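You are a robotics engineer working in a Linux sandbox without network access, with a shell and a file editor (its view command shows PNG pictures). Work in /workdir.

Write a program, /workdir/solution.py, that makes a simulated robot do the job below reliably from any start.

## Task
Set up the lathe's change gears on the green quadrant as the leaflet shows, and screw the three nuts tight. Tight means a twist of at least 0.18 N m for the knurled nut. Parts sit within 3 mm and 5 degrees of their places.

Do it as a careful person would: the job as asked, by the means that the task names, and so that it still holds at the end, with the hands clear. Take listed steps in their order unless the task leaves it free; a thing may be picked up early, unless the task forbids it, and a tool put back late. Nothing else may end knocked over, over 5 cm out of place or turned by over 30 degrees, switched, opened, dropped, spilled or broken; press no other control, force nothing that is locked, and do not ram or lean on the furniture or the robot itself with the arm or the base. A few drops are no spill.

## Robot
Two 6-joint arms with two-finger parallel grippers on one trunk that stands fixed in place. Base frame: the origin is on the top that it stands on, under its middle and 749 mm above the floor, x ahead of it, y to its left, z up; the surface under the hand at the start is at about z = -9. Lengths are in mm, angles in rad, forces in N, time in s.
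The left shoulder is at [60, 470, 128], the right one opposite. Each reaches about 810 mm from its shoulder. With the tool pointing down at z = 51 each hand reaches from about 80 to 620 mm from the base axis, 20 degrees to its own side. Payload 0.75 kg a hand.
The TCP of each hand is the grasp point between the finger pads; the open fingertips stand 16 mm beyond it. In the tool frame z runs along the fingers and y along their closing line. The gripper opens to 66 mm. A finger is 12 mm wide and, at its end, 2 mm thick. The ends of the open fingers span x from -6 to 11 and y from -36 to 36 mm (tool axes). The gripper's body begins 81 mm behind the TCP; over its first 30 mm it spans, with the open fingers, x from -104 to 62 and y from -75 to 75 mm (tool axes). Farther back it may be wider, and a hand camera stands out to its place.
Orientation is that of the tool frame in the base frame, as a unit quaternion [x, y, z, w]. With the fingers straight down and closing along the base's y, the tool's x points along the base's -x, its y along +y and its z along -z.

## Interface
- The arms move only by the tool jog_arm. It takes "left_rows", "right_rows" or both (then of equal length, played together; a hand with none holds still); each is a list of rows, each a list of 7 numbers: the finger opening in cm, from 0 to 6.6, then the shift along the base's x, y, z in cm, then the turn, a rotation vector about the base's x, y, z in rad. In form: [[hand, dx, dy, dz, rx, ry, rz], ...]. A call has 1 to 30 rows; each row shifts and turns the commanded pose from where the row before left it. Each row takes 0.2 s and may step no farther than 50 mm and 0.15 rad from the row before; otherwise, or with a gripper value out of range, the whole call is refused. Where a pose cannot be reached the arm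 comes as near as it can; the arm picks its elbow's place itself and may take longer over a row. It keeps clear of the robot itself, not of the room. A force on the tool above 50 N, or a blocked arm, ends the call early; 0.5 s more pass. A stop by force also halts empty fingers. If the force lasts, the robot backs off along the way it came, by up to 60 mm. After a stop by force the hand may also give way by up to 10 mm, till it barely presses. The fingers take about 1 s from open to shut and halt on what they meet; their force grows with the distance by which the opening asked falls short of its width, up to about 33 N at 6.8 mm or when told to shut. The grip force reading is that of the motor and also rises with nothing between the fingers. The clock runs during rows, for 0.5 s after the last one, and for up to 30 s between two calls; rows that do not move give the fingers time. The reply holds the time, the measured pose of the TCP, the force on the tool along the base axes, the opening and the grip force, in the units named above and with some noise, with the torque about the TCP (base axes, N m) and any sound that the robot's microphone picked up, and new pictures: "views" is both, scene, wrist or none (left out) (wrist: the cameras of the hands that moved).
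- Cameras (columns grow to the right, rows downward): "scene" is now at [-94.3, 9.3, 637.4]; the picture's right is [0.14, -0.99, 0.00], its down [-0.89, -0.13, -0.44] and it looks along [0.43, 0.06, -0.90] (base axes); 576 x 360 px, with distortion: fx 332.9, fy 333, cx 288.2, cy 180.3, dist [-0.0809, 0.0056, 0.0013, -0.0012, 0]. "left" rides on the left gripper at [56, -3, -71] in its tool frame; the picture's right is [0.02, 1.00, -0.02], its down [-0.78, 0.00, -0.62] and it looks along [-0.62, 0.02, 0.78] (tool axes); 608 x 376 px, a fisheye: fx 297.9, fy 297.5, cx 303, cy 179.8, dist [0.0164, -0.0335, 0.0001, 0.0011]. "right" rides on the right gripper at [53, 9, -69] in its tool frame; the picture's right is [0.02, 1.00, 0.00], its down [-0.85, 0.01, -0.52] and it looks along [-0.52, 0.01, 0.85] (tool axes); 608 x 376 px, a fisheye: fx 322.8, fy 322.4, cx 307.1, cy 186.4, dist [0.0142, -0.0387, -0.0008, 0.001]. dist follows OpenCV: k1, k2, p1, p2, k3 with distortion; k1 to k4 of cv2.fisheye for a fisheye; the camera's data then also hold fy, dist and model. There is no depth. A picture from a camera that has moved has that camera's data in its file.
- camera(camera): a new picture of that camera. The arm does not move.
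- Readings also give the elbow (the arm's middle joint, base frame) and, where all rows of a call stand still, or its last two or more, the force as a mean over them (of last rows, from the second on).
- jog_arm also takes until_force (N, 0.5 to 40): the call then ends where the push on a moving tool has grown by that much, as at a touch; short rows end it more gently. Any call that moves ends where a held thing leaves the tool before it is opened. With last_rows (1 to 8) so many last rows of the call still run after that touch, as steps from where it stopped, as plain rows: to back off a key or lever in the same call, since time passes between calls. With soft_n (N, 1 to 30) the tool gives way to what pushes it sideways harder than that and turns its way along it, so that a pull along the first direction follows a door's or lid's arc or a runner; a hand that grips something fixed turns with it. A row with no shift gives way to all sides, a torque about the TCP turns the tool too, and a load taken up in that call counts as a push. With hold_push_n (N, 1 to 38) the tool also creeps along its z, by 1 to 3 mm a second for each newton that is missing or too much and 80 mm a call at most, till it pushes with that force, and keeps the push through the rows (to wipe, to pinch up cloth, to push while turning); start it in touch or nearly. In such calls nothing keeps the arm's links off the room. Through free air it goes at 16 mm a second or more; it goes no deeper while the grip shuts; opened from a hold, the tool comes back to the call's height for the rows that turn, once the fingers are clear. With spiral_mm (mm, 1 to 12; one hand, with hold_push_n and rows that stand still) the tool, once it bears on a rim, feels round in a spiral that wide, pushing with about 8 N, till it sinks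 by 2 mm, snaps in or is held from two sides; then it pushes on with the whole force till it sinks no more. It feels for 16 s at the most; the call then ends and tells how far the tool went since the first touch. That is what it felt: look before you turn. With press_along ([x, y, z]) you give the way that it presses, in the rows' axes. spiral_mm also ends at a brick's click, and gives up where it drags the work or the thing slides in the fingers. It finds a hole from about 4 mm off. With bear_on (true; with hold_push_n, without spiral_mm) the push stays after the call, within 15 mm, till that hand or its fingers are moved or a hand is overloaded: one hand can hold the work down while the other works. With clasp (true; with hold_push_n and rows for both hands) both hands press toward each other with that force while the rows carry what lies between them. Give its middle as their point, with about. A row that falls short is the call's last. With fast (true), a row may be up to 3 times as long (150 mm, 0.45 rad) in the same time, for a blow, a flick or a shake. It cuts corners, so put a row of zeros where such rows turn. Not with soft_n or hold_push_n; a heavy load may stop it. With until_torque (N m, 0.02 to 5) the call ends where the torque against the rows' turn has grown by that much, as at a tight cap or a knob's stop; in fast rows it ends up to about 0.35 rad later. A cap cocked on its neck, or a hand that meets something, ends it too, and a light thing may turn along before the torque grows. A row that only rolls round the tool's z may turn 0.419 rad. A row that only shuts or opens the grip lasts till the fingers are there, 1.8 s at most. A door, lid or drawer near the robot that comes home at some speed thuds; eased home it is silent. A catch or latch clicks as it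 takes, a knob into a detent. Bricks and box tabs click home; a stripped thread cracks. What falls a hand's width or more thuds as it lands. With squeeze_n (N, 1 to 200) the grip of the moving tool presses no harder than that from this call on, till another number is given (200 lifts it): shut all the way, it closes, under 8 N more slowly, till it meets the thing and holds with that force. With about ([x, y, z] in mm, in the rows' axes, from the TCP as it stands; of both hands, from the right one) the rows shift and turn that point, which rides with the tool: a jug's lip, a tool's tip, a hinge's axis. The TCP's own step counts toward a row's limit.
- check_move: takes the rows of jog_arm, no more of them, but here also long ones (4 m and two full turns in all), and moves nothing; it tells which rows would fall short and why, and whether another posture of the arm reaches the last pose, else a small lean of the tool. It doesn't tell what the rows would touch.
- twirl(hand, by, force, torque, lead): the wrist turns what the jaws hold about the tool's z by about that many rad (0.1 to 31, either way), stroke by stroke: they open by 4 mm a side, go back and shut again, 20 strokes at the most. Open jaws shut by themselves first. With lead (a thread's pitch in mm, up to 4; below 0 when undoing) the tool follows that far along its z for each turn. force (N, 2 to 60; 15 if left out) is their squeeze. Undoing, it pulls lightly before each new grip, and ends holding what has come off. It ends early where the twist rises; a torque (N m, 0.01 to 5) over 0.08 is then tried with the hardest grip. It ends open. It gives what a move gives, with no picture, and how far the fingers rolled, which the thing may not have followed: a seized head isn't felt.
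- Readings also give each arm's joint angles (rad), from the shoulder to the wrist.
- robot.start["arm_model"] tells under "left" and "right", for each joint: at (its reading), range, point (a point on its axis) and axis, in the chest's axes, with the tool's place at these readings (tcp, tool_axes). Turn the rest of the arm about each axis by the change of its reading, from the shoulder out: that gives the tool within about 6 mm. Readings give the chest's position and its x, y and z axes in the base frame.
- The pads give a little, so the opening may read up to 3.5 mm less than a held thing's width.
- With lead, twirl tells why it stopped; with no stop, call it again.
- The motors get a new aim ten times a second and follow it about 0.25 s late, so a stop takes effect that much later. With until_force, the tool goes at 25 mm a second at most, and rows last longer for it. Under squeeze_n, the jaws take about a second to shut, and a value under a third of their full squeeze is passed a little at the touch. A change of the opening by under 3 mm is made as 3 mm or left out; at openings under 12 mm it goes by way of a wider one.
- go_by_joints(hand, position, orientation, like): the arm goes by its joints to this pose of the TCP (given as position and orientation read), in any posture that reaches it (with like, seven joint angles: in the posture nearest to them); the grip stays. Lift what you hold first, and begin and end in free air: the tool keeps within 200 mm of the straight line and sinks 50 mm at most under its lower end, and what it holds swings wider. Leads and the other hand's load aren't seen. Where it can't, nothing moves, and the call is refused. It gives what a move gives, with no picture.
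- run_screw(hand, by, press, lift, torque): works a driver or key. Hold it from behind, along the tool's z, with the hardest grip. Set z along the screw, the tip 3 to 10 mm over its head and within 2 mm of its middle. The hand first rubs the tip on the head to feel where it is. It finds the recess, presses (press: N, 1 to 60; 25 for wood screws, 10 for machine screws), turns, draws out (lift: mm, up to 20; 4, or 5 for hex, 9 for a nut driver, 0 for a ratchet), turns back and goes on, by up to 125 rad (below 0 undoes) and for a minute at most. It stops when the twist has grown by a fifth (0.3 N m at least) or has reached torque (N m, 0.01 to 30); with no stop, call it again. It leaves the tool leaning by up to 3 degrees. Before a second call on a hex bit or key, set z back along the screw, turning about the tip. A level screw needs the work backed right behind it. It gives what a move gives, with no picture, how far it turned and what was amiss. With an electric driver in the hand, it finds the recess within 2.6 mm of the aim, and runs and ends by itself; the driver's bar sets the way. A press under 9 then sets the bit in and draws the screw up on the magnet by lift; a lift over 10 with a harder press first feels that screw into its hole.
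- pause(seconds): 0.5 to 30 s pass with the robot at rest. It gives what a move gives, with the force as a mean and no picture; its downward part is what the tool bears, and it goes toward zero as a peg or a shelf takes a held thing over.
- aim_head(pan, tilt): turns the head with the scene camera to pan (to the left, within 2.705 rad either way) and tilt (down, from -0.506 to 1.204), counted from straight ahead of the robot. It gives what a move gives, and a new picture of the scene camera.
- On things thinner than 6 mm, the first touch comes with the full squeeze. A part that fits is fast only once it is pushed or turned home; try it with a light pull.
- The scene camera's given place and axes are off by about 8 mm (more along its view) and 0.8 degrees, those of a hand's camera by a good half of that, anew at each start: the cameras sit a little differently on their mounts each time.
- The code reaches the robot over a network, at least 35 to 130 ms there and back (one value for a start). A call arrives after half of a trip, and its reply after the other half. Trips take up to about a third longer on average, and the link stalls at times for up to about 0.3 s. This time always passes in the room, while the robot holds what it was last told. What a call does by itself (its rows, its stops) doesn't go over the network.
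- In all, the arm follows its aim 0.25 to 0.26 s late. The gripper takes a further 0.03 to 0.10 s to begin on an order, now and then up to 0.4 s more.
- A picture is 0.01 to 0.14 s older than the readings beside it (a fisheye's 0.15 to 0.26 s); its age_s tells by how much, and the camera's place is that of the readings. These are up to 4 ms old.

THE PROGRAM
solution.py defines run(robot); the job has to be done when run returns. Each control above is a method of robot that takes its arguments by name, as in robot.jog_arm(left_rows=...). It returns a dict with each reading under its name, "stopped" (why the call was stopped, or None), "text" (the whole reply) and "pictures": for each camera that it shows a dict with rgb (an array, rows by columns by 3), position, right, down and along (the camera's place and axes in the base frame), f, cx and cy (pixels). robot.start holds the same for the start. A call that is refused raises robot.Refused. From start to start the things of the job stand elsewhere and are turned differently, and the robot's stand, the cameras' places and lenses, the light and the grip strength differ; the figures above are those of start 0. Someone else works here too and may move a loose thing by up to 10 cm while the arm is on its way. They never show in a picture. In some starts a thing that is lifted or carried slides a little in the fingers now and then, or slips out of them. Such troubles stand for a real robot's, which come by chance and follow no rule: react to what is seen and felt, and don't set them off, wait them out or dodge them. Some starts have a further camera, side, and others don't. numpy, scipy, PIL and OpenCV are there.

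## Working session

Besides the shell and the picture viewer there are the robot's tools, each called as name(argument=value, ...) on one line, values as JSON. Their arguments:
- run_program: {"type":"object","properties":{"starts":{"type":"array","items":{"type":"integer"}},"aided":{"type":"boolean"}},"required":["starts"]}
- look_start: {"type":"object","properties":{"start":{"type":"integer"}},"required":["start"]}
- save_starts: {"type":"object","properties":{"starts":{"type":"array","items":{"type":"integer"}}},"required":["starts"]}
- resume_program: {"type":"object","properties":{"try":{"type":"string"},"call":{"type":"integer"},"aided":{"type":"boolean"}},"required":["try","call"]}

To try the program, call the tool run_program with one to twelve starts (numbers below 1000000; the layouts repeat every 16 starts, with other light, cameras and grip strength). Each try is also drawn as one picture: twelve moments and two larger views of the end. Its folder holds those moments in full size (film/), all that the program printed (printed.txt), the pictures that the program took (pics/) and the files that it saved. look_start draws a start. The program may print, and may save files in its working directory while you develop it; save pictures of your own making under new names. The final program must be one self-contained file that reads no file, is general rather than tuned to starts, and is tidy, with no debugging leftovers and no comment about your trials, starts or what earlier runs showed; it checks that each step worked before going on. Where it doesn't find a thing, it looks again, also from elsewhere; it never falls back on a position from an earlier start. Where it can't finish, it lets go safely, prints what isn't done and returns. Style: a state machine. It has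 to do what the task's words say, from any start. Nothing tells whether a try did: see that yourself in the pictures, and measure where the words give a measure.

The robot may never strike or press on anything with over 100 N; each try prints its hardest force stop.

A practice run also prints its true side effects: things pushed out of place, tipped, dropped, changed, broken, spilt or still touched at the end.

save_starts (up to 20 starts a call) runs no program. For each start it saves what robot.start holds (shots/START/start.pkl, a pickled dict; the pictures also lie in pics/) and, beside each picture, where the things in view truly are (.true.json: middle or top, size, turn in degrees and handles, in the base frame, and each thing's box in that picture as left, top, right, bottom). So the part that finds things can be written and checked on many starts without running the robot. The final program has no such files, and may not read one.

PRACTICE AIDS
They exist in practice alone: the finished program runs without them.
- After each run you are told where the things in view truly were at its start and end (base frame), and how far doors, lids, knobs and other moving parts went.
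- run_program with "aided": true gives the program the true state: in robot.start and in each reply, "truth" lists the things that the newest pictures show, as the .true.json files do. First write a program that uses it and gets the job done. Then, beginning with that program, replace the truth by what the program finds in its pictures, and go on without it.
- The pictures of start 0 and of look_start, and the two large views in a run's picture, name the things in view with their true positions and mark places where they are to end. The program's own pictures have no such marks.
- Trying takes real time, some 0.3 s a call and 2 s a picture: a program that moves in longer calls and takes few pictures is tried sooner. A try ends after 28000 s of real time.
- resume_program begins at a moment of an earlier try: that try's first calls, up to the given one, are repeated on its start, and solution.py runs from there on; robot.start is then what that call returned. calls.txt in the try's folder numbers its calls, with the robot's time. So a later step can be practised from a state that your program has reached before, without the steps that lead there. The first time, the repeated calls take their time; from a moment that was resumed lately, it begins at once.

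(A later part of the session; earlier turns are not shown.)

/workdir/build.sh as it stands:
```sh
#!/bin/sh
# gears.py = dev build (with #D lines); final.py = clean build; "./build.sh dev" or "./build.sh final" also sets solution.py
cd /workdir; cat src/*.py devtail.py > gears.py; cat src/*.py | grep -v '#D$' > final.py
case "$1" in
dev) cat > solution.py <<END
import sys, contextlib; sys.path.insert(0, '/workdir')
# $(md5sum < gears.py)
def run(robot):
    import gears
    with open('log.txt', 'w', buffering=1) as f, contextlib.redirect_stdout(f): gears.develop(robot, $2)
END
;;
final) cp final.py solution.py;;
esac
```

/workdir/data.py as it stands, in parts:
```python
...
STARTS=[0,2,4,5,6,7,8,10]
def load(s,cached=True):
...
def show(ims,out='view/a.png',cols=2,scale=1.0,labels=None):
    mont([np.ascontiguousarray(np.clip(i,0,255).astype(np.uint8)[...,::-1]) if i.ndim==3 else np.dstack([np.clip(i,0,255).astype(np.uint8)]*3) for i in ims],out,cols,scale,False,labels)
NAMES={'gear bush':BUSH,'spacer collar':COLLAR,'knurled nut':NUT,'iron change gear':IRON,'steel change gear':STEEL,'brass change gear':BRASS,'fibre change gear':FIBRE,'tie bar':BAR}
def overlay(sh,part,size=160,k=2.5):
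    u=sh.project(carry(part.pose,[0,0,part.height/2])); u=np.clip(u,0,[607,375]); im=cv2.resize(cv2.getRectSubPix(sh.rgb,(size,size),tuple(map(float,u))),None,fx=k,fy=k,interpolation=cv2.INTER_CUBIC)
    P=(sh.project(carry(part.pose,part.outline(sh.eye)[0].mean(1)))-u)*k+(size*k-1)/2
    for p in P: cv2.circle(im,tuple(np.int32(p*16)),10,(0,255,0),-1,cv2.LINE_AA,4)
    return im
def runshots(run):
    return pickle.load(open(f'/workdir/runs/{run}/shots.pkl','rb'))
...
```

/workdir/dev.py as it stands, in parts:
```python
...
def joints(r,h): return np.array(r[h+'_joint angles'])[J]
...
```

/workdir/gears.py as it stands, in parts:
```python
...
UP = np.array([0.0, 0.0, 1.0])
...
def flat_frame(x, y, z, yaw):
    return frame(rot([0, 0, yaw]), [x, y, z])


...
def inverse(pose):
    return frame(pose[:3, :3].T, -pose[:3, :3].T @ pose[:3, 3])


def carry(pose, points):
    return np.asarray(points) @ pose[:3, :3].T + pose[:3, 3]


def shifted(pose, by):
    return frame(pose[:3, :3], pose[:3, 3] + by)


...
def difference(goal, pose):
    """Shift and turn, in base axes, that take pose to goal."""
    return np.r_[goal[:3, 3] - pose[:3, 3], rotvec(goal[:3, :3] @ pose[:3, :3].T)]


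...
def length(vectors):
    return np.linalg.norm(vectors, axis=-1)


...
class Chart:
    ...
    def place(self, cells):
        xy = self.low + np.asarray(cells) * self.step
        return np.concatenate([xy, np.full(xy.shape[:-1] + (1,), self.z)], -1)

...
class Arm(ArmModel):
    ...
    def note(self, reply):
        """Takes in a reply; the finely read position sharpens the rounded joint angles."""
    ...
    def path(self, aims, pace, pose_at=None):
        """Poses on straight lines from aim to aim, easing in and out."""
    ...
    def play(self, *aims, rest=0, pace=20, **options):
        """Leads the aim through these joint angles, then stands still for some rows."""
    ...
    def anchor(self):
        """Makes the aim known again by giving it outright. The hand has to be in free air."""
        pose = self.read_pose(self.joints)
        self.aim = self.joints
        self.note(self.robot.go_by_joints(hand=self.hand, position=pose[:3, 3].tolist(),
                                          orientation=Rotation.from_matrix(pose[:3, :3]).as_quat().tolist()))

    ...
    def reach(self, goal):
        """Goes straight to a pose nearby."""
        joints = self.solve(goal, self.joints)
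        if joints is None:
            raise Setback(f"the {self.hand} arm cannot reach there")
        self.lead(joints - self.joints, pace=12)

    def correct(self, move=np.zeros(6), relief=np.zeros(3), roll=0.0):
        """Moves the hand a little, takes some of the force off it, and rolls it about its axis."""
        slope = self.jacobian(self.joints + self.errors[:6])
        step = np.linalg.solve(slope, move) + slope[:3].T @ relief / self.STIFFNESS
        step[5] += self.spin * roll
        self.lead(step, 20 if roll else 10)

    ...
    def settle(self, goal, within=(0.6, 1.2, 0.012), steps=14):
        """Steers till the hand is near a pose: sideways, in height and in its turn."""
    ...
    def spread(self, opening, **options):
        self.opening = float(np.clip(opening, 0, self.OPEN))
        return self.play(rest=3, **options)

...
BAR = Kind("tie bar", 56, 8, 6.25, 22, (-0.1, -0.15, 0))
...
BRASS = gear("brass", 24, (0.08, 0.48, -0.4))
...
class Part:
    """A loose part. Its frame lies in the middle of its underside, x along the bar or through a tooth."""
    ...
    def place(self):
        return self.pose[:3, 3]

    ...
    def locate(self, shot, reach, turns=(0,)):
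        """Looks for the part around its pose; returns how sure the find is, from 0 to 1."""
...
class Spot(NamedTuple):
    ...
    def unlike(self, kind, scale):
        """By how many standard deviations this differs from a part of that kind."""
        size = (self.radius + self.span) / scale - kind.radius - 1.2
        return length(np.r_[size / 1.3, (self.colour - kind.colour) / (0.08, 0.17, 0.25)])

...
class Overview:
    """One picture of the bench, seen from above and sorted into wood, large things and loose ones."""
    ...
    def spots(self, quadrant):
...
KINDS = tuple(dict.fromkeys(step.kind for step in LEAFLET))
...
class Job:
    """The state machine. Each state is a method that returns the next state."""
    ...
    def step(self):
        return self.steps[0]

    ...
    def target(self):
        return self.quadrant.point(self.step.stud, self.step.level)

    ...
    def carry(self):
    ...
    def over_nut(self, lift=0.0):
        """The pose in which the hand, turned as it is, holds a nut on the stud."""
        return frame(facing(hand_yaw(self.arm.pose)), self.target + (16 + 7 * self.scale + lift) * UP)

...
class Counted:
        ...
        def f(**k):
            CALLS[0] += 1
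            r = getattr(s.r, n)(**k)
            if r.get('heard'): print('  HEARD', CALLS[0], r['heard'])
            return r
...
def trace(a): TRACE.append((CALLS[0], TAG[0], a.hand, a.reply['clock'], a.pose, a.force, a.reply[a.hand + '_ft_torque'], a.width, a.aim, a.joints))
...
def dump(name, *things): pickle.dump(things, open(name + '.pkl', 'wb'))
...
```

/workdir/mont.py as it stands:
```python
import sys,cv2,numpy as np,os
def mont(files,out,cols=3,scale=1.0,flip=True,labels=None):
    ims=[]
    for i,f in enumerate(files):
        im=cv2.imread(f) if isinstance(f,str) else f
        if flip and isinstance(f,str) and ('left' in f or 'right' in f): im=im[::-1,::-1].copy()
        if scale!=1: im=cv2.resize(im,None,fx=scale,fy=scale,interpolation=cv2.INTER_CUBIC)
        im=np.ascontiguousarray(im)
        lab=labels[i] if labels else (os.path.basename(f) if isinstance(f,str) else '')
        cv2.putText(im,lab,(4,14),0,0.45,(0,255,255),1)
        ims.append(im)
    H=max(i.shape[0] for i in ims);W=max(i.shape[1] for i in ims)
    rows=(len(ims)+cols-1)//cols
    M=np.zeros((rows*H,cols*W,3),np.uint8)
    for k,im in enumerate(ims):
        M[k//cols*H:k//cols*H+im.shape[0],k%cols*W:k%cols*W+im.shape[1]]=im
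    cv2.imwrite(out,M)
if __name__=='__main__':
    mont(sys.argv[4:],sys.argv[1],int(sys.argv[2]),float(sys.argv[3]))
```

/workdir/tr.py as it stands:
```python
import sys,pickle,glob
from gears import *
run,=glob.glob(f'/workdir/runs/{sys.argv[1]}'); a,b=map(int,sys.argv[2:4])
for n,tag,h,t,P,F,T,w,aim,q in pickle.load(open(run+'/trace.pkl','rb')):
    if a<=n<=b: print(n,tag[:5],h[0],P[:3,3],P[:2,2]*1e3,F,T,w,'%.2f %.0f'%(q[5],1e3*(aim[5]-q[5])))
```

View /workdir/runs/028_start8/film.png

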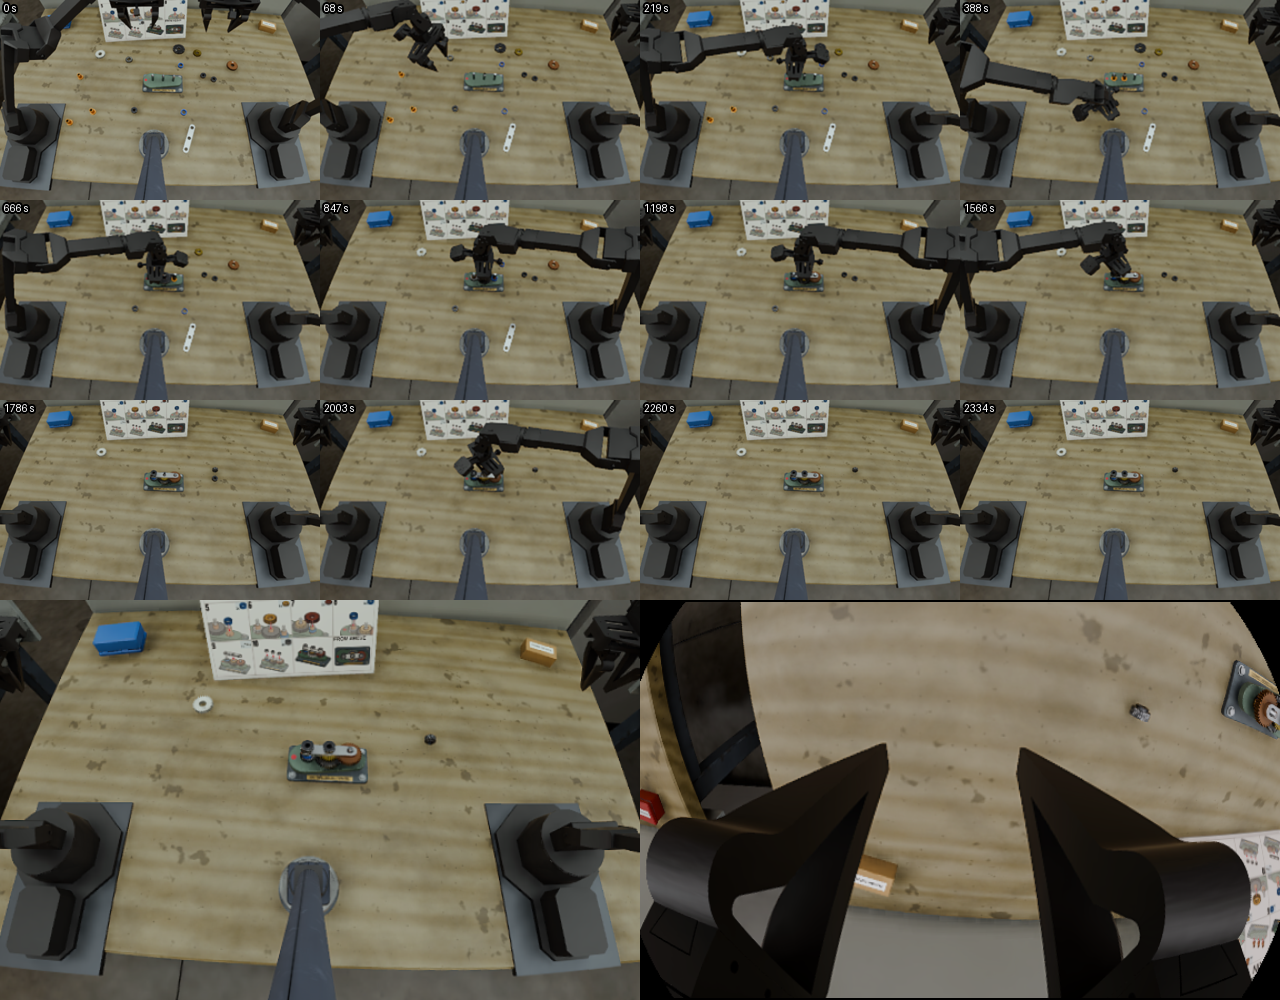

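```bash
cd /workdir && export OMP_NUM_THREADS=1 OPENBLAS_NUM_THREADS=1 && cat >> data.py <<'E'
def jobat(run,call):
    import zlib,glob
    run,=glob.glob(f'/workdir/runs/{run}')
    return pickle.loads(zlib.decompress([s for s in pickle.load(open(run+'/states.pkl','rb')) if s[0]<=call][-1][2]))
def picture(f):
    import json
    j=json.load(open(f[:-4]+'.json')); j['rgb']=cv2.imread(f)[...,::-1]; return j
E
ls runs/028_start12/pics | grep scene | grep png | tail -12 | tr '\n' ' '; cat t_b.py; python3 - <<'E'
from data import *
j=jobat('028_start12',711)
for s in j.room.spots: print(s.place[:2].round(),'r %.1f'%(s.radius/j.scale),s.colour,'%.1f'%s.unlike(BRASS,j.scale), min((round(s.unlike(k,j.scale),1),k.name) for k in KINDS))
E
python3 tr.py 028_start12 748 761
```

```text
512_scene.png 518_scene.png 524_scene.png 530_scene.png 574_scene.png 665_scene.png 759_scene.png 768_scene.png 779_scene.png 790_scene.png 799_scene.png 805_scene.png from data import *
class Q:
    def __init__(s,k): s.scale=k
    def distance(s,p): return p[...,0]*0+99
U={};W={}
for s in range(36):
    sh=startshot(s)
    if not sh.truth: continue
    T=[t for t in sh.truth if 'centre' in t and t['size'][2]<30]; k=[t['size'][0]/112 for t in T if t['name']=='tie bar']
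    if not k: continue
    o=Overview(sh,T[0]['foot_top_z'][0]); S=o.spots(Q(k[0]))
    for t in T:
        if t['name'] not in NAMES: continue
        K=NAMES[t['name']]; sp=min(S,key=lambda sp:length(sp.place[:2]-t['centre'][:2])); u=sp.unlike(K,k[0]) if length(sp.place[:2]-t['centre'][:2])<28 else 99
        if u>4: print(s,t['name'],t['centre'],u)
        U.setdefault(K.name,[]).append((round(u,1),s))
        for K2 in NAMES.values():
            if K2 is not K and u<99: W.setdefault(K2.name,[]).append((round(sp.unlike(K2,k[0]),1),K.name[:5]))
for n in U: print(n,[(float(a),b) for a,b in sorted(U[n])[-5:]],[(float(a),b) for a,b in sorted(W[n])[:3]])
ims=[]
for s in STARTS:
    arms,scene,shots=load(s); o=Overview(scene,scene.bench); q=scene.quadrant; S=o.spots(q)
    im=o.chart.draw(scene,scene.rgb)[0].copy(); im[o.large(q)>0]//=2; im[np.abs(robot_distance(o.chart.points))<1.2]=255; im[np.abs(q.distance(o.chart.points))<1.2]=255
    im=np.ascontiguousarray(im.transpose(1,0,2)[::-1,::-1])
    for sp in S:
        c=(sp.place[:2]-o.chart.low)/2; c=(int(639-c[1]),int(479-c[0])); K=min(NAMES.values(),key=lambda K:sp.unlike(K,q.scale)); u=sp.unlike(K,q.scale)
        cv2.circle(im,c,int(sp.radius/2),(0,255,0)); cv2.putText(im,'%s%.1f'%(K.name[:2],u),(c[0]+8,c[1]-6),0,.42,(255,255,255) if u<3 else (255,0,0))
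    print(s,sorted('%s%.1f'%(K.name[:2],sp.unlike(K,q.scale)) for sp in S for K in [min(NAMES.values(),key=lambda K:sp.unlike(K,q.scale))] if sp.unlike(K,q.scale)<3.6 and sp.place[0]<500))
    ims.append(im[50:,40:-40])
show(ims,cols=3)
[  50. -134.] r 12.0 [-0.1  -0.15  0.  ] 28.4 (np.float64(0.2), 'tie bar')
[347. 229.] r 28.4 [ 0.44  0.03 -0.7 ] 8.0 (np.float64(2.4), 'fibre gear')
[286. 337.] r 24.7 [-0.05 -0.26  0.09] 6.0 (np.float64(4.9), 'iron gear')
[425. -86.] r 15.8 [-0.42 -0.6  -0.56] 9.7 (np.float64(2.7), 'collar')
[380. -57.] r 13.2 [-0.02 -0.22 -1.1 ] 7.7 (np.float64(1.4), 'nut')
[334. -87.] r 13.1 [-0.03 -0.23 -0.97] 7.6 (np.float64(1.1), 'nut')
[563. 451.] r 13.8 [ 0.02  0.03 -0.37] 5.9 (np.float64(2.3), 'nut')
[145. -13.] r 12.2 [-0.06 -0.27 -0.76] 8.1 (np.float64(1.4), 'nut')
[ 277. -225.] r 10.4 [ 0.31  0.31 -0.84] 8.6 (np.float64(2.9), 'bush')
[ 275. -262.] r 8.0 [ 0.03  0.06 -0.33] 10.1 (np.float64(5.0), 'nut')
[532. 427.] r 9.0 [ 0.03  0.09 -0.38] 9.3 (np.float64(4.3), 'nut')
[365. 180.] r 8.3 [ 0.02  0.09 -0.36] 9.8 (np.float64(4.7), 'nut')
[ 547. -207.] r 8.3 [ 0.02  0.06 -0.37] 9.8 (np.float64(4.7), 'nut')
[ -12. -315.] r 9.0 [ 0.02  0.05 -0.32] 9.3 (np.float64(4.3), 'nut')
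[ 93. 332.] r 9.1 [ 0.02  0.03 -0.32] 9.2 (np.float64(4.2), 'nut')
[548. 550.] r 7.6 [ 0.02  0.16 -0.22] 10.2 (np.float64(5.5), 'nut')
749 surve l [278.  468.3 253.1] [-22.9   2.4] [-0.4 -0.3 -1.7] [-0.02, -0.04, 0.07] 58.8 -0.04 -15
753 appro l [535.1 444.8 134.8] [-46.3  -2.9] [-3.4 -1.2  3.7] [0.14, -1.02, 0.57] 58.8 0.82 -47
755 surve l [281.4 469.4 256.9] [-10.3  -0.3] [ 2.9 -1.6  1.4] [-0.03, -0.03, 0.03] 58.8 -0.04 -6
759 appro l [534.2 445.5 134.9] [-49.7  -8.4] [-3.1 -1.6  3.2] [0.15, -1.06, 0.53] 58.8 0.81 -41
760 finis l [282.2 471.4 265.7] [  0.6 -20.9] [1.1 0.4 1.2] [0.02, -0.05, 0.07] 58.8 -0.09 43
```

View /workdir/runs/028_start12/film.png

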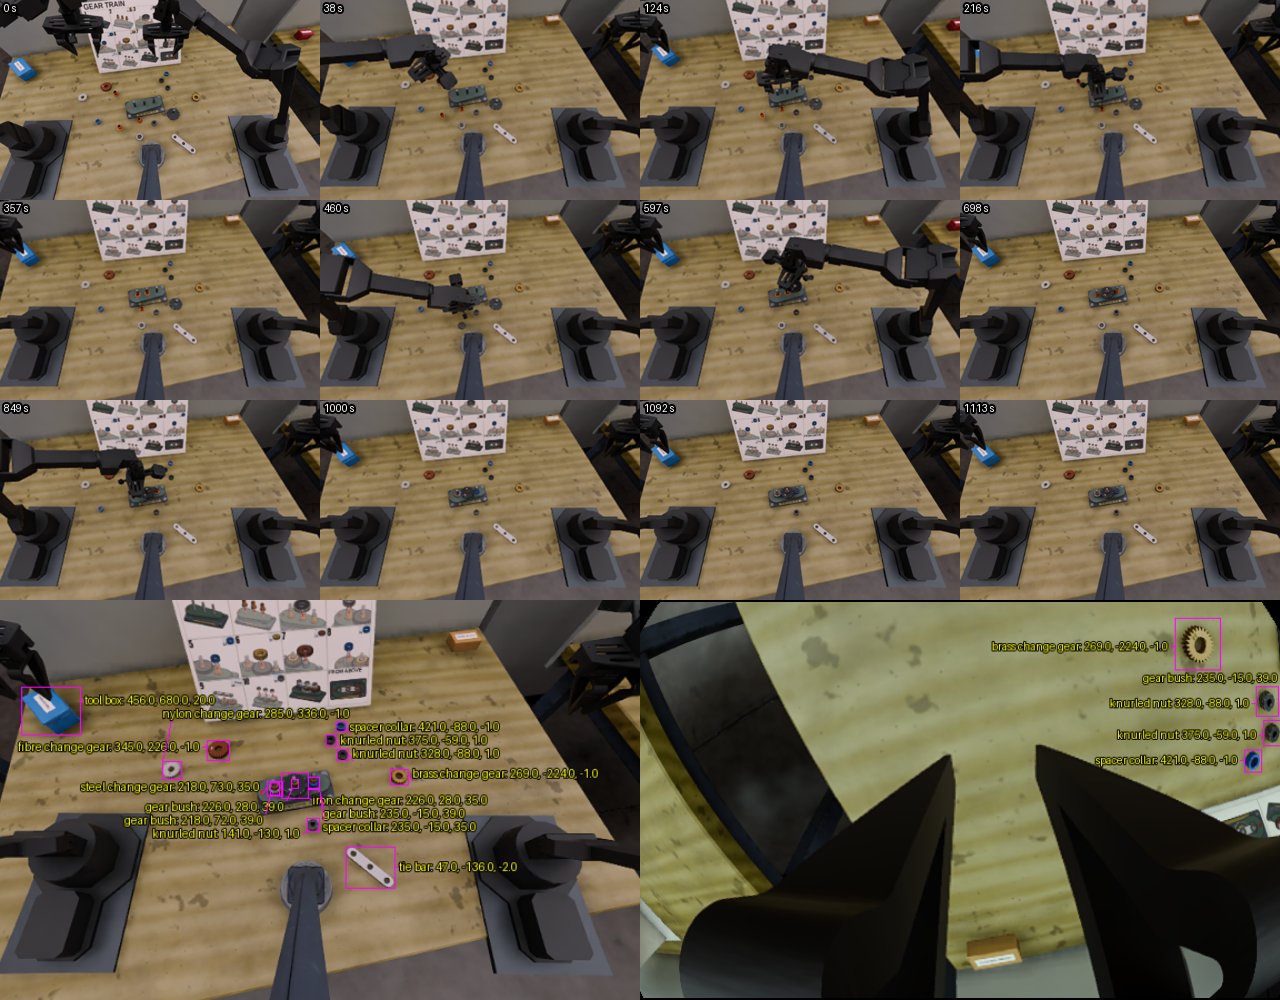

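```bash
cd /workdir && export OMP_NUM_THREADS=1 OPENBLAS_NUM_THREADS=1 && grep -B1 -E "^[a-z_]+: " runs/028_start12/log.txt | grep -v "^--" | cut -c1-140 | head -16; python3 - <<'E'
from data import *
ims=[];L=[]
for run,calls in (('028_start8',(431,441,619,629,359,538)),('028_start14',(495,1464)),('028_start8',(1272,1516)),('028_start7',(417,436))):
    R=runshots(run)
    for c in calls:
        t,sh,p=[r for r in R if int(r[0].split()[0])>c][0]
        ims.append(overlay(sh,p,200,1.6)); L.append(run[4:]+' '+t)
show(ims,cols=4,labels=L)
E
python3 tr.py 028_start7 462 513 | cut -c1-120
```

```text
138 approach   seen left cost 1.6 unlike 3.0 sure 0.01 [319.7 188.4] [16. 13.]
approach: no bush lies where one seemed to
147 approach   seen right cost 1.4 unlike 2.8 sure 0.17 [ 271.  -230.6] [-5.7 -5.9]
approach: no bush lies where one seemed to
220 approach   seen right cost 1.5 unlike 2.9 sure 0.19 [ 274.  -231.8] [-2.9 -6.6]
approach: no bush lies where one seemed to
229 approach   seen right cost 2.2 unlike 2.9 sure 0.19 [ 273.3 -230.2] [-3.5 -5.1]
approach: no bush lies where one seemed to
240 approach   seen right cost 4.0 unlike 2.8 sure 0.18 [ 274.4 -226.2] [-2.6 -2. ]
approach: no bush lies where one seemed to
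249 approach   seen right cost 4.9 unlike 2.8 sure 0.16 [ 273.  -221.1] [-4.   3.3]
approach: no bush lies where one seemed to
458 approach   seen left cost 3.1 unlike 2.8 sure 0.08 [576.1 457.4] [13.5  6.2]
approach: no steel gear lies where one seemed to
711 approach   seen left cost 14.3 unlike 6.0 sure 0.09 [286.2 339.1] [0.6 2. ]
approach: no brass gear lies where one seemed to
462 threa l [285.7  88.3  60. ] [ 1.  11.3] [-0.9  1.3  2.5] [0.04, 0.06, 0.09] 30.2 -0.45 1
463 threa l [285.7  88.3  59.9] [ 0.9 11.5] [-1.8  3.4  6.3] [0.07, 0.06, 0.06] 30.2 -0.46 3
464 threa l [286.   87.8  59.2] [-0.2 10.2] [-2.5  3.1  9.5] [0.05, -0.01, -0.05] 30.2 -0.46 7
465 threa l [286.   87.7  59. ] [-0.2 10.2] [-1.8  2.1 14.7] [0.15, 0.09, -0.1] 30.2 -0.45 3
466 threa l [285.7  87.5  58.2] [-0.2  9.6] [-2.   1.9 15.2] [0.17, 0.11, 0.01] 30.2 -0.45 1
467 threa l [285.7  87.6  58.1] [-0.   9.2] [-0.9  0.9 14.3] [0.14, 0.1, -0.03] 30.2 -0.45 1
468 threa l [285.6  87.5  57.9] [0.3 8.7] [-2.4  3.1 14.7] [0.19, 0.08, -0.04] 30.2 -0.45 1
469 threa l [285.6  87.5  57.9] [0.3 8.7] [-2.1  1.  13.6] [0.14, 0.04, -0.07] 30.2 -0.45 1
470 threa l [285.6  88.   58.2] [ 0.5 11.7] [-0.4  2.1  1.3] [-0.02, -0.07, -0.05] 30.2 -0.45 1
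471 threa l [285.5  87.   58.2] [-1.9  5.5] [0.1 0.  0.1] [0.03, -0.01, 0.0] 40.3 -0.45 1
472 press l [283.8  90.1  59. ] [-10.9  21. ] [-0.8  0.3 -1.4] [-0.04, 0.03, 0.04] 40.3 -0.45 1
473 press l [285.   88.1  67.9] [-8.  19.5] [ 1.1  0.2 -1.8] [-0.06, 0.01, 0.03] 40.3 -0.45 3
474 press l [286.2  86.4  73. ] [-3.6 12.1] [ 0.6 -1.  -1. ] [0.01, -0.01, 0.0] 40.3 -0.45 3
475 press l [286.9  85.3  75.9] [3.5 0.2] [ 2.4 -3.7 -1. ] [0.04, 0.0, -0.03] 40.3 -0.45 3
476 press l [286.8  85.5  75.8] [2.9 1.3] [ 2.  -3.  -0.5] [-0.05, 0.0, 0.01] 20.2 -0.45 3
477 press l [286.8  85.5  75.8] [2.9 1.3] [ 1.2 -2.5 -0.4] [-0.05, 0.02, 0.0] 20.2 -0.45 3
478 press l [286.3  85.8  74.6] [2.4 1.6] [ 2.4 -3.9 -0.6] [0.0, 0.02, -0.02] 20.2 -0.45 3
479 press l [286.3  85.8  74.5] [2.8 1. ] [ 2.8 -2.7 -1.3] [0.0, 0.0, -0.03] 20.2 -0.45 3
480 press l [286.3  85.8  74.5] [2.8 1. ] [ 1.8 -3.8 -0.4] [-0.05, 0.02, -0.01] 20.2 -0.45 3
481 press l [285.6  87.4  74.7] [1.6 3.4] [ 1.8 -3.5  0.4] [0.01, 0.05, -0.06] 20.2 -0.45 3
482 press l [285.3  87.7  75.6] [-0.3  6.4] [-2.1  2.5 -0.1] [0.01, -0.02, -0.02] 20.2 -0.45 3
483 press l [286.4  85.9  75.5] [ 4.5 -1.7] [-0.3  1.  -0.2] [0.04, 0.04, 0.0] 20.2 -0.45 3
484 press l [286.6  85.9  74.9] [ 5.7 -0.4] [-0.5 -0.5  1.6] [0.03, 0.04, -0.02] 20.2 -0.45 1
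485 press l [286.6  85.8  74.9] [ 6. -1.] [0.6 0.1 1.6] [0.02, 0.05, 0.01] 20.2 -0.45 1
486 press l [286.5  86.2  74. ] [5.4 0.2] [ 1.4 -0.2  1.3] [-0.01, 0.06, -0.02] 20.2 -0.45 1
487 press l [286.4  86.5  73.2] [ 5.8 -0.5] [ 1.5 -0.1  1.3] [0.05, -0.01, -0.03] 20.2 -0.45 1
488 press l [285.9  86.7  71.7] [ 5.8 -0.9] [ 0.4 -0.2  0.5] [0.01, 0.04, 0.0] 20.2 -0.45 1
489 press l [286.2  86.7  70.4] [ 7.1 -2.8] [-1.  -0.2  1.3] [0.04, 0.0, -0.03] 20.2 -0.45 1
490 press l [285.3  88.4  67.6] [-1.1  8.1] [-1.8  2.4  2.3] [-0.03, -0.06, -0.03] 20.2 -0.45 0
491 press l [285.3  88.4  67.6] [-1.3  8.4] [-1.1  2.8  4. ] [-0.02, 0.01, -0.02] 20.2 -0.45 0
492 press l [285.6  87.9  67.5] [0.1 6.1] [-1.4  2.9  6.7] [0.11, 0.06, -0.02] 20.2 -0.45 0
493 press l [285.7  87.3  67.3] [2.5 4.9] [-3.   5.7 12.9] [0.24, 0.14, -0.03] 20.2 -0.45 -2
494 press l [285.6  87.2  66.2] [3.1 7.5] [-2.1  6.3 16.5] [0.17, 0.12, -0.08] 20.4 -0.45 -4
495 press l [285.5  87.2  66. ] [0.7 8.2] [-3.4  4.7 20.6] [0.17, -0.02, -0.04] 20.4 -0.45 -6
496 press l [285.4  87.2  63.9] [-0.9 10.3] [-2.6  5.1 22.7] [0.24, 0.05, -0.02] 20.4 -0.45 -4
497 press l [285.3  87.2  63.5] [-0.7 10.4] [-4.2  6.6 26.5] [0.27, 0.09, -0.06] 20.4 -0.45 -4
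498 press l [285.2  87.1  61.3] [-3.5 11.9] [-3.3  4.3 33.3] [0.32, 0.11, -0.07] 20.4 -0.45 -2
499 press l [285.2  87.1  61.1] [-3.8 11.7] [-4.4  6.8 31.7] [0.16, -0.02, -0.04] 20.4 -0.45 -3
500 press l [285.1  87.   60.8] [-3.3 11.4] [-2.8  5.4 41.7] [0.27, 0.13, -0.04] 20.4 -0.45 -4
501 press l [285.1  87.1  60.8] [-3.4 11.6] [-4.4  5.1 38.6] [0.17, 0.05, -0.04] 20.4 -0.45 -5
502 press l [285.1  87.1  60.8] [-3.4 11.6] [-3.6  4.3 36.8] [0.21, 0.07, -0.02] 20.4 -0.45 -6
503 press l [285.1  87.1  60.5] [-3.3 11.4] [-2.5  4.1 43.5] [0.29, 0.16, -0.06] 20.4 -0.45 -7
504 press l [285.1  87.3  60.5] [0.5 4.3] [-1.6  3.8 39.4] [0.33, 0.15, -0.02] 20.4 -0.45 -7
505 press l [285.   87.4  60.4] [1.1 3.4] [-3.7  5.5 37.5] [0.24, 0.09, -0.04] 20.4 -0.45 -8
506 press l [285.   87.4  60.4] [1.1 3.4] [-3.2  3.9 34.5] [0.2, 0.05, 0.0] 20.4 -0.45 -9
507 press l [285.   87.4  60.3] [-0.3  2.8] [-3.1  7.2 34.7] [0.2, -0.07, -0.06] 20.4 -0.45 -9
508 press l [285.   87.4  60.3] [-0.3  2.8] [-4.3  5.8 37.2] [0.16, 0.0, 0.0] 20.4 -0.45 -10
509 press l [285.   87.7  58.7] [-5.4  5.6] [-3.6  3.7 36. ] [0.12, 0.08, -0.27] 20.2 -0.47 13
510 press l [285.   87.7  58.7] [-5.4  5.6] [-4.7  6.7 38.4] [0.1, 0.09, -0.28] 20.2 -0.46 9
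511 press l [285.   87.7  58.7] [-5.4  5.6] [-3.2  5.2 38.7] [0.16, 0.12, -0.15] 20.2 -0.46 7
512 press l [285.   87.7  58.7] [-4.   6.3] [-4.4  5.1 38.2] [0.17, 0.08, -0.16] 20.2 -0.45 4
513 press l [283.9  89.7  59.6] [-10.4  14.1] [-1.2  0.6  4. ] [0.04, 0.01, -0.01] 20.2 -0.45 3
```

View /workdir/view/a.png

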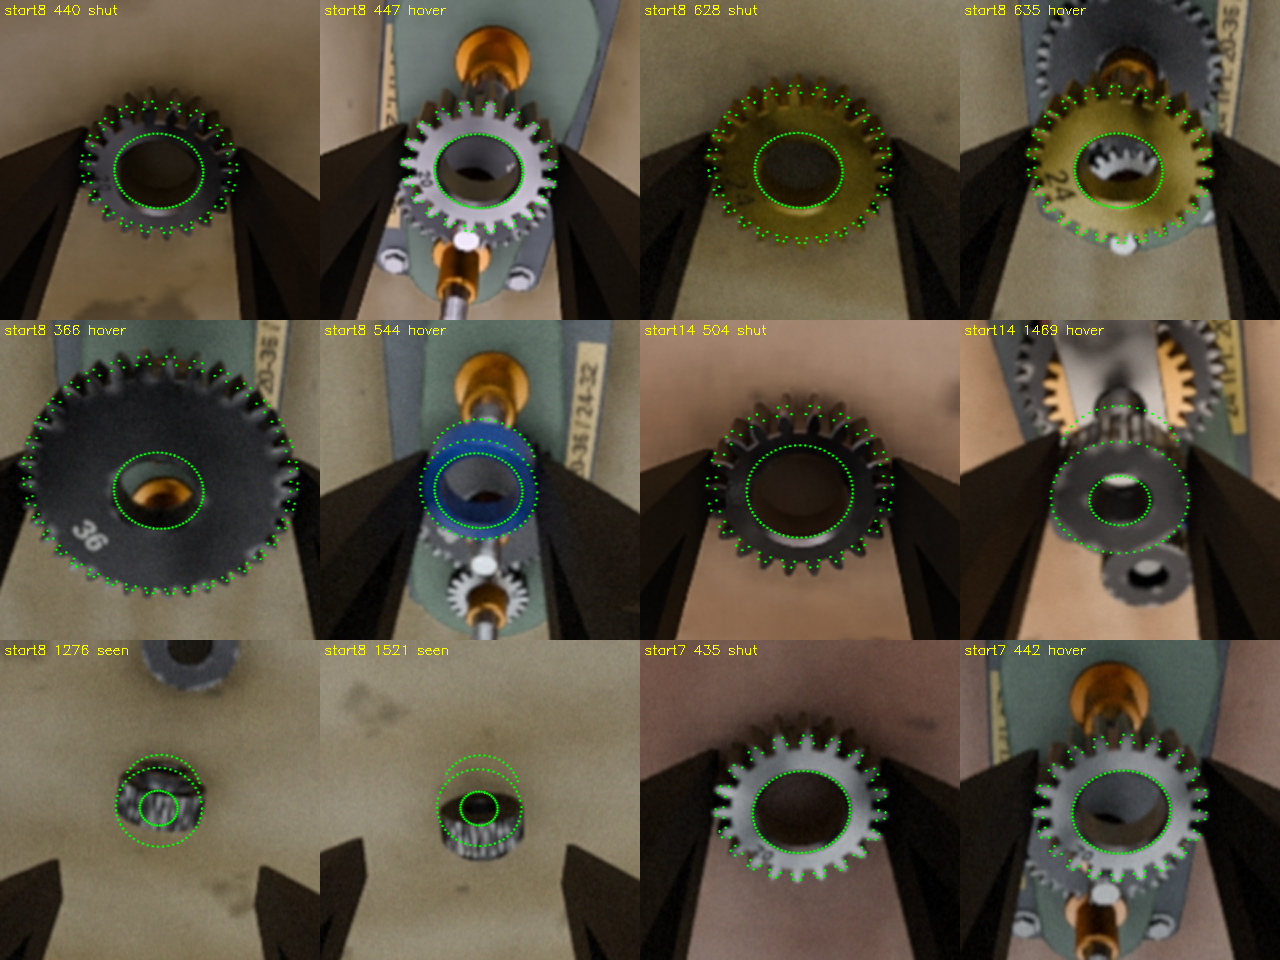

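```bash
cd /workdir && export OMP_NUM_THREADS=1 OPENBLAS_NUM_THREADS=1 && cat > pr.py <<'E'
import sys,glob,itertools
from data import *
for run in sys.argv[1:]:
    run,=glob.glob('runs/'+run); print(run)
    T=pickle.load(open(run+'/trace.pkl','rb'))
    for tag,g in itertools.groupby(T,lambda t:t[1]):
        if tag!='press': continue
        g=list(g); j=jobat(run[5:],g[0][0]); top=j.target[2]+j.part.height+16; out=[]
        for a,b in zip(g,g[1:]):
            if b[5][2]>8 and a[4][2,3]-b[4][2,3]>0.8: out.append('%.0f:%.0f'%(b[4][2,3]-top,b[5][2]))
        print(' ',j.step.kind.name[:5],' '.join(out),'| end %.1f'%(g[-3][4][2,3]-top))
E
python3 pr.py 028_start7 028_start8 028_start12 028_start14 027*; python3 - <<'E'
from data import *
for run,calls in (('028_start8',(1191,1266,1510)),('028_start14',(1373,1698))):
  T=pickle.load(open(f'runs/{run}/trace.pkl','rb'))
  for c in calls:
    j=jobat(run,c-3); print(run,c,end=': ')
    for t in T:
        if c-10<=t[0]<=c-(2 if c in(1266,1373,1698) else 0) and t[7]<30: print(carry(inverse(t[4]),j.target+10*UP)[:2].round(1),'%.2f w%.1f q%.2f;'%(t[6][2],t[7],t[9][5]),end=' ')
    print()
E
```

```text
runs/028_start7
  iron  14:13 11:23 8:28 5:29 1:29 -1:31 | end -0.8
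  steel 13:16 11:23 9:33 6:36 | end 6.0
runs/028_start8
  iron  12:20 9:20 6:20 2:20 -0:22 | end -0.2
  steel 13:23 11:29 6:30 0:30 | end 0.0
  colla 13:21 11:27 7:27 4:27 1:28 | end -0.2
  brass  | end -0.1
  fibre  | end -0.1
  colla  | end -0.2
runs/028_start12
  iron  16:24 14:28 12:28 7:29 2:34 | end 1.3
  steel 15:21 13:26 11:27 7:28 4:29 0:31 | end 0.4
  colla 15:18 9:28 5:28 0:29 | end 0.2
runs/028_start14
  iron  13:20 12:27 8:27 4:28 -1:29 | end -0.5
  steel 13:25 11:30 9:36 -0:30 | end -0.4
  colla 14:20 13:23 9:28 4:28 -1:29 | end -0.7
  brass  | end -0.6
  fibre  | end -1.0
  colla  | end -0.2
runs/027_start2
  iron  14:20 12:25 8:25 4:26 -1:26 | end -0.7
  steel 14:23 13:26 8:28 4:29 -0:29 | end -0.5
  colla 14:22 13:27 11:27 7:27 4:28 1:28 -0:33 | end -0.5
  brass  | end -0.7
  fibre  | end -0.5
  colla  | end -1.3
028_start8 1191: [ 0.2 -0.5] 0.04 w26.8 q2.59; [ 1.2 -0. ] 0.00 w26.8 q2.59; [0.2 0.8] 0.00 w26.8 q2.59; [-0.6  1. ] -0.06 w26.8 q2.59; [0.2 0.5] -0.03 w26.8 q2.59; [0.2 0.1] -0.01 w26.8 q2.59; [0.2 0. ] -0.02 w23.0 q2.59; [-2.6 -0. ] 0.10 w23.2 q2.10; [-13.3   0. ] 0.11 w14.0 q1.59; [-16.7   0.6] -0.05 w0.0 q1.32; [-16.6   0.9] -0.07 w16.0 q1.32; 
028_start8 1266: [-8.2  0.1] 0.26 w21.2 q0.13; [-6.1 -0. ] -0.01 w22.5 q0.26; [-0.2  0.1] 0.11 w23.2 q0.76; [5.8 0.1] 0.26 w23.8 q1.26; [ 7.2 -0.1] 0.33 w23.5 q1.38; [8.7 0.2] 0.43 w23.2 q1.50; [9.6 0.2] 0.42 w23.2 q1.63; [11.2  0.3] 0.61 w23.0 q1.75; [12.5  0.5] 0.71 w22.5 q1.87; 
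028_start8 1510: [0.1 0.1] 0.08 w23.5 q-0.11; [0.2 0.2] 0.06 w23.5 q0.39; [-0.   0.1] 0.32 w23.2 q0.88; [0.1 0.2] 0.29 w23.0 q1.00; [0.3 0.2] 0.21 w23.2 q1.12; [-0.1  0.2] 0.23 w23.2 q1.24; [-1.4  0.1] 0.27 w23.5 q1.36; [-2.8  0. ] 0.13 w23.2 q1.49; [-12.1   0.3] 0.04 w17.2 q1.98; [-17.3   2.3] -0.03 w0.0 q2.45; [-16.8   2.7] -0.06 w16.0 q2.45; 
028_start14 1373: [-0.3  0.2] 0.05 w24.1 q2.59; [-2.   0.3] 0.50 w23.9 q2.11; [-3.2  0.3] 0.33 w23.9 q1.99; [-4.7  0.1] 0.40 w23.8 q1.87; [-5.6  0.2] 0.57 w23.6 q1.75; [-6.3  0.3] 0.39 w23.4 q1.61; [-7.5  0.2] 0.43 w22.4 q1.49; 
028_start14 1698: [-0.   0.2] 0.03 w24.1 q2.60; [-4.   0.4] 0.46 w23.8 q2.12; [-5.6  0.5] 0.46 w23.6 q2.00; [-6.7  0.3] 0.46 w23.2 q1.87; [-8.2  0.3] 0.61 w22.4 q1.75; [-9.4  0.4] 0.41 w21.3 q1.62; [-10.9   0.5] 0.20 w19.8 q1.49; 
```

```bash
cd /workdir
cat >> devtail.py <<'E'
def resumed(robot, run, call):
    import zlib
    robot = Counted(robot); CALLS[0] = call
    job = pickle.loads(zlib.decompress([s for s in pickle.load(open(f'/workdir/runs/{run}/states.pkl', 'rb')) if s[0] <= call][-1][2])); job.robot = robot
    for a in job.arms: a.robot = robot; a.note(robot.start)
    return job
E
./build.sh; cat > x1.py <<'E'
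from gears import *
def main(robot):
    j=resumed(robot,'028_start8',1193); a=j.arm
    for lift,x,lim in ((0,2,0.15),(0,2,0.2),(0,2,0.25),(0,2,0.3),(0,2,0.36),(0,2,0.45),(-3,2,0.25),(-3,2,0.3),(-3,2,0.36),(3,2,0.25),(3,2,.3),(0,2,None),(-3,2,None)):
        def over(h): p=j.over_nut(h+lift); return shifted(p,-x*p[:3,0])
        a.spread(34); a.reach(over(21)); a.anchor(); a.correct(roll=-1.5-a.spin*a.joints[5]); a.settle(over(19),(1.5,3,.02)); a.settle(over(0),(.8,1,.012)); a.spread(0)
        def st(): return '%s T%.2f w%.1f dq%.3f F%s'%(carry(inverse(a.pose),j.target+14*UP).round(1),a.reply['left_ft_torque'][2],a.width,q-a.joints[5],a.force)
        q=a.joints[5]; print(lift,x,lim,st(),a.reply['left_finger_force'])
        if lim:
            try: a.play(a.aim+[0,0,0,0,0,a.spin*.3],pace=6,until_torque=lim)
            except Setback as e: print('   ',e)
            print('   ',st())
        else:
            for k in range(12): a.correct(roll=0.015); print('   ',st())
E
cat > exp.sh <<'E'
#!/bin/sh
cat > /workdir/solution.py <<END
import sys, contextlib; sys.path.insert(0, '/workdir')
def run(robot):
    import gears, $1
    with open('log.txt', 'w', buffering=1) as f, contextlib.redirect_stdout(f):
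        try: $1.main(robot)
        finally: gears.dump('shots', *gears.REC); gears.dump('trace', *gears.TRACE); gears.dump('states', *gears.STATES)
END
E
chmod +x exp.sh; ./exp.sh x1; sed -n '1192,1195p' runs/028_start8/calls.txt; head -2 runs/028_start8/calls.txt
```

```text
1192 1652.8 s jog_arm
1193 1653.7 s go_by_joints
1194 1660.3 s jog_arm
1195 1661.7 s jog_arm
1 6.6 s jog_arm
2 7.4 s go_by_joints
```

resume_program(try="028_start8", call=1193)

```text
start 8: the program ran to its end; ended at 1918 s after 246 calls; force stops 0; side effects: cg nut is still touched; picture: runs/029_start8/film.png
truly, at the start (base frame, mm): steel change gear middle [381.0, 112.0, 1.0], turned -15.0 degrees; iron change gear middle [440.0, -119.0, 1.0], turned -144.0 degrees; brass change gear middle [417.0, -204.0, 1.0], turned 33.0 degrees; fibre change gear middle [348.0, -359.0, 1.0], turned 76.0 degrees; gear bush middle [132.0, 242.0, 8.0], turned 104.0 degrees; gear bush middle [88.0, 328.0, 8.0], turned 36.0 degrees; gear bush middle [292.0, 321.0, 8.0], turned 139.0 degrees; spacer collar middle [347.0, -121.0, 1.0], turned -10.0 degrees; spacer collar middle [127.0, -118.0, 1.0], turned 1.0 degrees; tie bar middle [25.0, -130.0, 0.0], turned -20.0 degrees; knurled nut middle [136.0, 76.0, 3.0], turned 22.0 degrees; knurled nut middle [292.0, -215.0, 3.0], turned -1.0 degrees; knurled nut middle [273.0, -258.0, 3.0], turned 20.0 degrees; leaflet middle [591.0, 43.0, 119.0], turned -86.0 degrees; nylon change gear middle [414.0, 249.0, 1.0], turned -68.0 degrees
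truly, at the end (base frame, mm): steel change gear middle [258.0, 3.0, 34.0], turned -74.0 degrees; iron change gear middle [257.0, -39.0, 34.0], turned 123.0 degrees; brass change gear middle [257.0, -38.0, 44.0], turned 106.0 degrees; fibre change gear middle [255.0, -79.0, 44.0], turned 158.0 degrees; gear bush middle [257.0, -38.0, 38.0], turned 71.0 degrees; gear bush middle [255.0, -80.0, 38.0], turned -57.0 degrees; gear bush middle [258.0, 3.0, 38.0], turned 49.0 degrees; spacer collar middle [258.0, 3.0, 44.0], turned 59.0 degrees; spacer collar middle [255.0, -80.0, 34.0], turned 30.0 degrees; tie bar middle [257.0, -38.0, 54.0], turned 88.0 degrees; knurled nut middle [258.0, 3.0, 65.0], turned -20.0 degrees; knurled nut middle [292.0, -215.0, 3.0], turned -1.0 degrees; knurled nut middle [273.0, -258.0, 3.0], turned 20.0 degrees; nylon change gear middle [414.0, 249.0, 1.0], turned -68.0 degrees; leaflet middle [591.0, 43.0, 119.0], turned -86.0 degrees; small carton middle [598.0, -610.0, 12.0], turned -109.0 degrees
```

```bash
cd /workdir; cat runs/029*/log.txt | cut -c1-200
```

```text
0 2 0.15 [ 2.  -0.1  8. ] T0.07 w23.5 dq0.000 F[-0.7  0.2  0.6] 33.1
    the left arm was stopped: stopped in row 4 (left hand): the torque grew by the amount asked; the commanded pose is now the measured one
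    [ 2.3 -0.1  7.9] T-0.13 w23.5 dq0.021 F[-0.3  0.2  0.7]
0 2 0.2 [ 3.1 -0.1  8.4] T-0.07 w23.5 dq0.000 F[ 1.1 -1.9  0.9] 33.1
    the left arm was stopped: stopped in row 4 (left hand): the torque grew by the amount asked; the commanded pose is now the measured one
    [ 3.  -0.2  8.3] T-0.05 w23.5 dq0.018 F[ 0.3 -1.3  1.2]
0 2 0.25 [ 1.7 -0.2  7.5] T0.00 w23.5 dq0.000 F[0.7 0.6 0.6] 33.6
    the left arm was stopped: stopped in row 5 (left hand): the torque grew by the amount asked; the commanded pose is now the measured one
    [ 1.8 -0.1  7.4] T-0.13 w23.5 dq0.033 F[ 1.3 -1.3  0.6]
0 2 0.3 [ 2.7 -0.2  7.3] T0.00 w23.5 dq0.000 F[-0.5  1.9  1.6] 33.1
    [ 2.2 -0.1  7.5] T0.12 w23.5 dq0.288 F[-0.9  2.5  0.6]
0 2 0.36 [ 1.8 -0.1  8.9] T0.00 w23.5 dq0.000 F[-0.2 -0.8  0.5] 33.4
    [2.  0.1 9.1] T0.17 w23.5 dq0.291 F[-0.3 -1.   0.3]
0 2 0.45 [ 1.3 -0.2  8.4] T0.02 w23.2 dq0.000 F[-1.   3.1 -0.2] 32.5
    [ 0.8 -0.2  8.3] T0.20 w23.5 dq0.295 F[0.9 0.2 0.6]
-3 2 0.25 [2.1 0.1 5.8] T0.07 w23.2 dq0.000 F[-0.1 -0.2 -0.2] 33.3
    [ 3.2 -0.   6. ] T0.14 w23.5 dq0.291 F[-1.  -1.9 -0.2]
-3 2 0.3 [ 2.3 -0.1  5.6] T0.00 w23.2 dq0.000 F[-0.2  0.3  1. ] 32.9
    [ 2.1 -0.1  5.4] T0.15 w23.5 dq0.293 F[-0.7  0.1  0.1]
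-3 2 0.36 [1.7 0.1 5.6] T0.01 w23.2 dq0.000 F[-1.   3.7  0.6] 33.0
    [1.6 0.1 5.6] T0.13 w23.5 dq0.283 F[-0.1  3.4  0.5]
3 2 0.25 [ 1.7 -0.2 12.2] T0.04 w23.2 dq0.000 F[-0.5  1.4  0.8] 33.4
    [ 2.9  0.1 12. ] T0.18 w23.5 dq0.292 F[-0.9 -0.8  0.8]
3 2 0.3 [ 2.2 -0.1 12. ] T0.04 w23.2 dq0.000 F[-0.9  2.6  0.3] 33.5
    [ 2.1 -0.2 11.7] T0.18 w23.5 dq0.290 F[ 0.1 -0.8  0.7]
0 2 None [2.2 0.1 9.5] T0.01 w23.2 dq0.000 F[-1.1  4.  -0.4] 33.0
    [2.2 0.1 9.5] T0.21 w23.2 dq0.000 F[-1.   2.4 -0.2]
    [2.1 0.  9.5] T0.25 w23.2 dq0.017 F[-1.6  2.2  0.1]
    [2.  0.1 9.5] T0.28 w23.2 dq0.030 F[-1.2  2.8 -0.8]
    [1.9 0.1 9.5] T0.28 w23.5 dq0.049 F[-1.1  2.7 -0.2]
    [1.8 0.1 9.5] T0.34 w23.5 dq0.058 F[-1.3  2.8  0.4]
    [1.7 0.1 9.5] T0.31 w23.5 dq0.079 F[-1.8  5.1 -1.1]
    [ 1.5 -0.1  9.6] T0.29 w23.5 dq0.091 F[-1.1  2.   0.4]
    [ 1.4 -0.1  9.6] T0.33 w23.5 dq0.106 F[-2.   3.1  2. ]
    [ 1.3 -0.1  9.6] T0.31 w23.5 dq0.120 F[-1.6  3.3  0.9]
    [ 1.1 -0.1  9.6] T0.33 w23.5 dq0.136 F[-0.8  2.9  1.3]
    [ 1.1 -0.1  9.6] T0.30 w23.5 dq0.155 F[-0.7  3.1  1.1]
    [ 1.  -0.1  9.6] T0.27 w23.5 dq0.168 F[-1.2  3.1 -0.4]
-3 2 None [ 1.6 -0.1  6.6] T-0.05 w23.2 dq0.000 F[-1.4  4.1 -0.1] 33.5
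    [ 1.5 -0.1  6.6] T0.17 w23.2 dq0.005 F[-1.   1.6  0.2]
    [ 1.3 -0.1  6.6] T0.27 w23.2 dq0.023 F[-1.6  4.1  0.3]
    [ 1.2 -0.2  6.7] T0.25 w23.2 dq0.033 F[-2.4  4.7 -0.2]
    [ 1.  -0.1  6.6] T0.28 w23.2 dq0.052 F[-1.8  5.9  0.9]
    [ 1.  -0.1  6.6] T0.25 w23.5 dq0.061 F[-2.1  4.7  0.5]
    [ 0.8 -0.   6.7] T0.26 w23.5 dq0.079 F[-1.9  3.8  0.9]
    [0.5 0.  6.7] T0.32 w23.5 dq0.099 F[-2.8  6.1  0.9]
    [0.5 0.  6.7] T0.28 w23.5 dq0.110 F[-2.7  6.1  0.7]
    [0.4 0.  6.7] T0.34 w23.5 dq0.124 F[-3.   5.7 -0.3]
    [ 0.3 -0.   6.7] T0.35 w23.5 dq0.136 F[-2.4  4.4  0.3]
    [0.2 0.1 6.7] T0.36 w23.5 dq0.152 F[-2.3  4.3  0.1]
    [ 0.  -0.2  6.7] T0.30 w23.5 dq0.168 F[-2.5  3.8 -0.1]
```

```bash
cd /workdir && export OMP_NUM_THREADS=1 OPENBLAS_NUM_THREADS=1
cat > mkset.py <<'E'
from data import *
import glob
S=[]
for s in STARTS:
    arms,scene,shots=load(s); q=scene.quadrant; spots=Overview(scene,scene.bench).spots(q)
    for sh in shots:
        if sh.tag in('far','near'):
            t=sh.thing; c=np.array(t['centre'] if isinstance(t,dict) else t[1]); n=t['name'] if isinstance(t,dict) else t[0]
            sp=min(spots,key=lambda sp:length(sp.place[:2]-c[:2]))
            if length(sp.place[:2]-c[:2])<28: S.append((f'{s} {sh.tag}',n,sh,sp,q.scale))
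print(len(S)); 
for tag in('far','near'): print(tag,np.median([length(sh.eye-sp.place) for t,n,sh,sp,k in S if tag in t]))
pickle.dump(S,open('set1.pkl','wb'))
E
python3 mkset.py; cat > t_c.py <<'E'
from data import *
S=pickle.load(open('set1.pkl','rb')); R={}; t0=time.time()
for t,n,sh,sp,k in S:
    for K in KINDS:
        if (K is BAR)!=bool(sp.span): continue
        p=Part(K,k,flat_frame(*sp.place,sp.yaw)); u=p.locate(sh,8,(-.05,0,.05) if K is BAR else (0,))
        R.setdefault((K.name,t.split()[1],NAMES.get(n) is K),[]).append((round(float(u),2),t.split()[0] if NAMES.get(n) is K else n[:6]))
for K in KINDS:
    for tag in('far','near'): print(K.name,tag,len(R[K.name,tag,True]),sorted(R[K.name,tag,True])[:4],sorted(R.get((K.name,tag,False),[]))[-4:])
print(time.time()-t0)
E
python3 t_c.py
```

```text
0
far nan
near nan
numpy/_core/fromnumeric.py:3860: RuntimeWarning: Mean of empty slice.
  return _methods._mean(a, axis=axis, dtype=dtype,
numpy/_core/_methods.py:144: RuntimeWarning: invalid value encountered in scalar divide
  ret = ret.dtype.type(ret / rcount)
Traceback (most recent call last):
  File "/workdir/t_c.py", line 9, in <module>
    for tag in('far','near'): print(K.name,tag,len(R[K.name,tag,True]),sorted(R[K.name,tag,True])[:4],sorted(R.get((K.name,tag,False),[]))[-4:])
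                                                   ~^^^^^^^^^^^^^^^^^
KeyError: ('bush', 'far', True)
```

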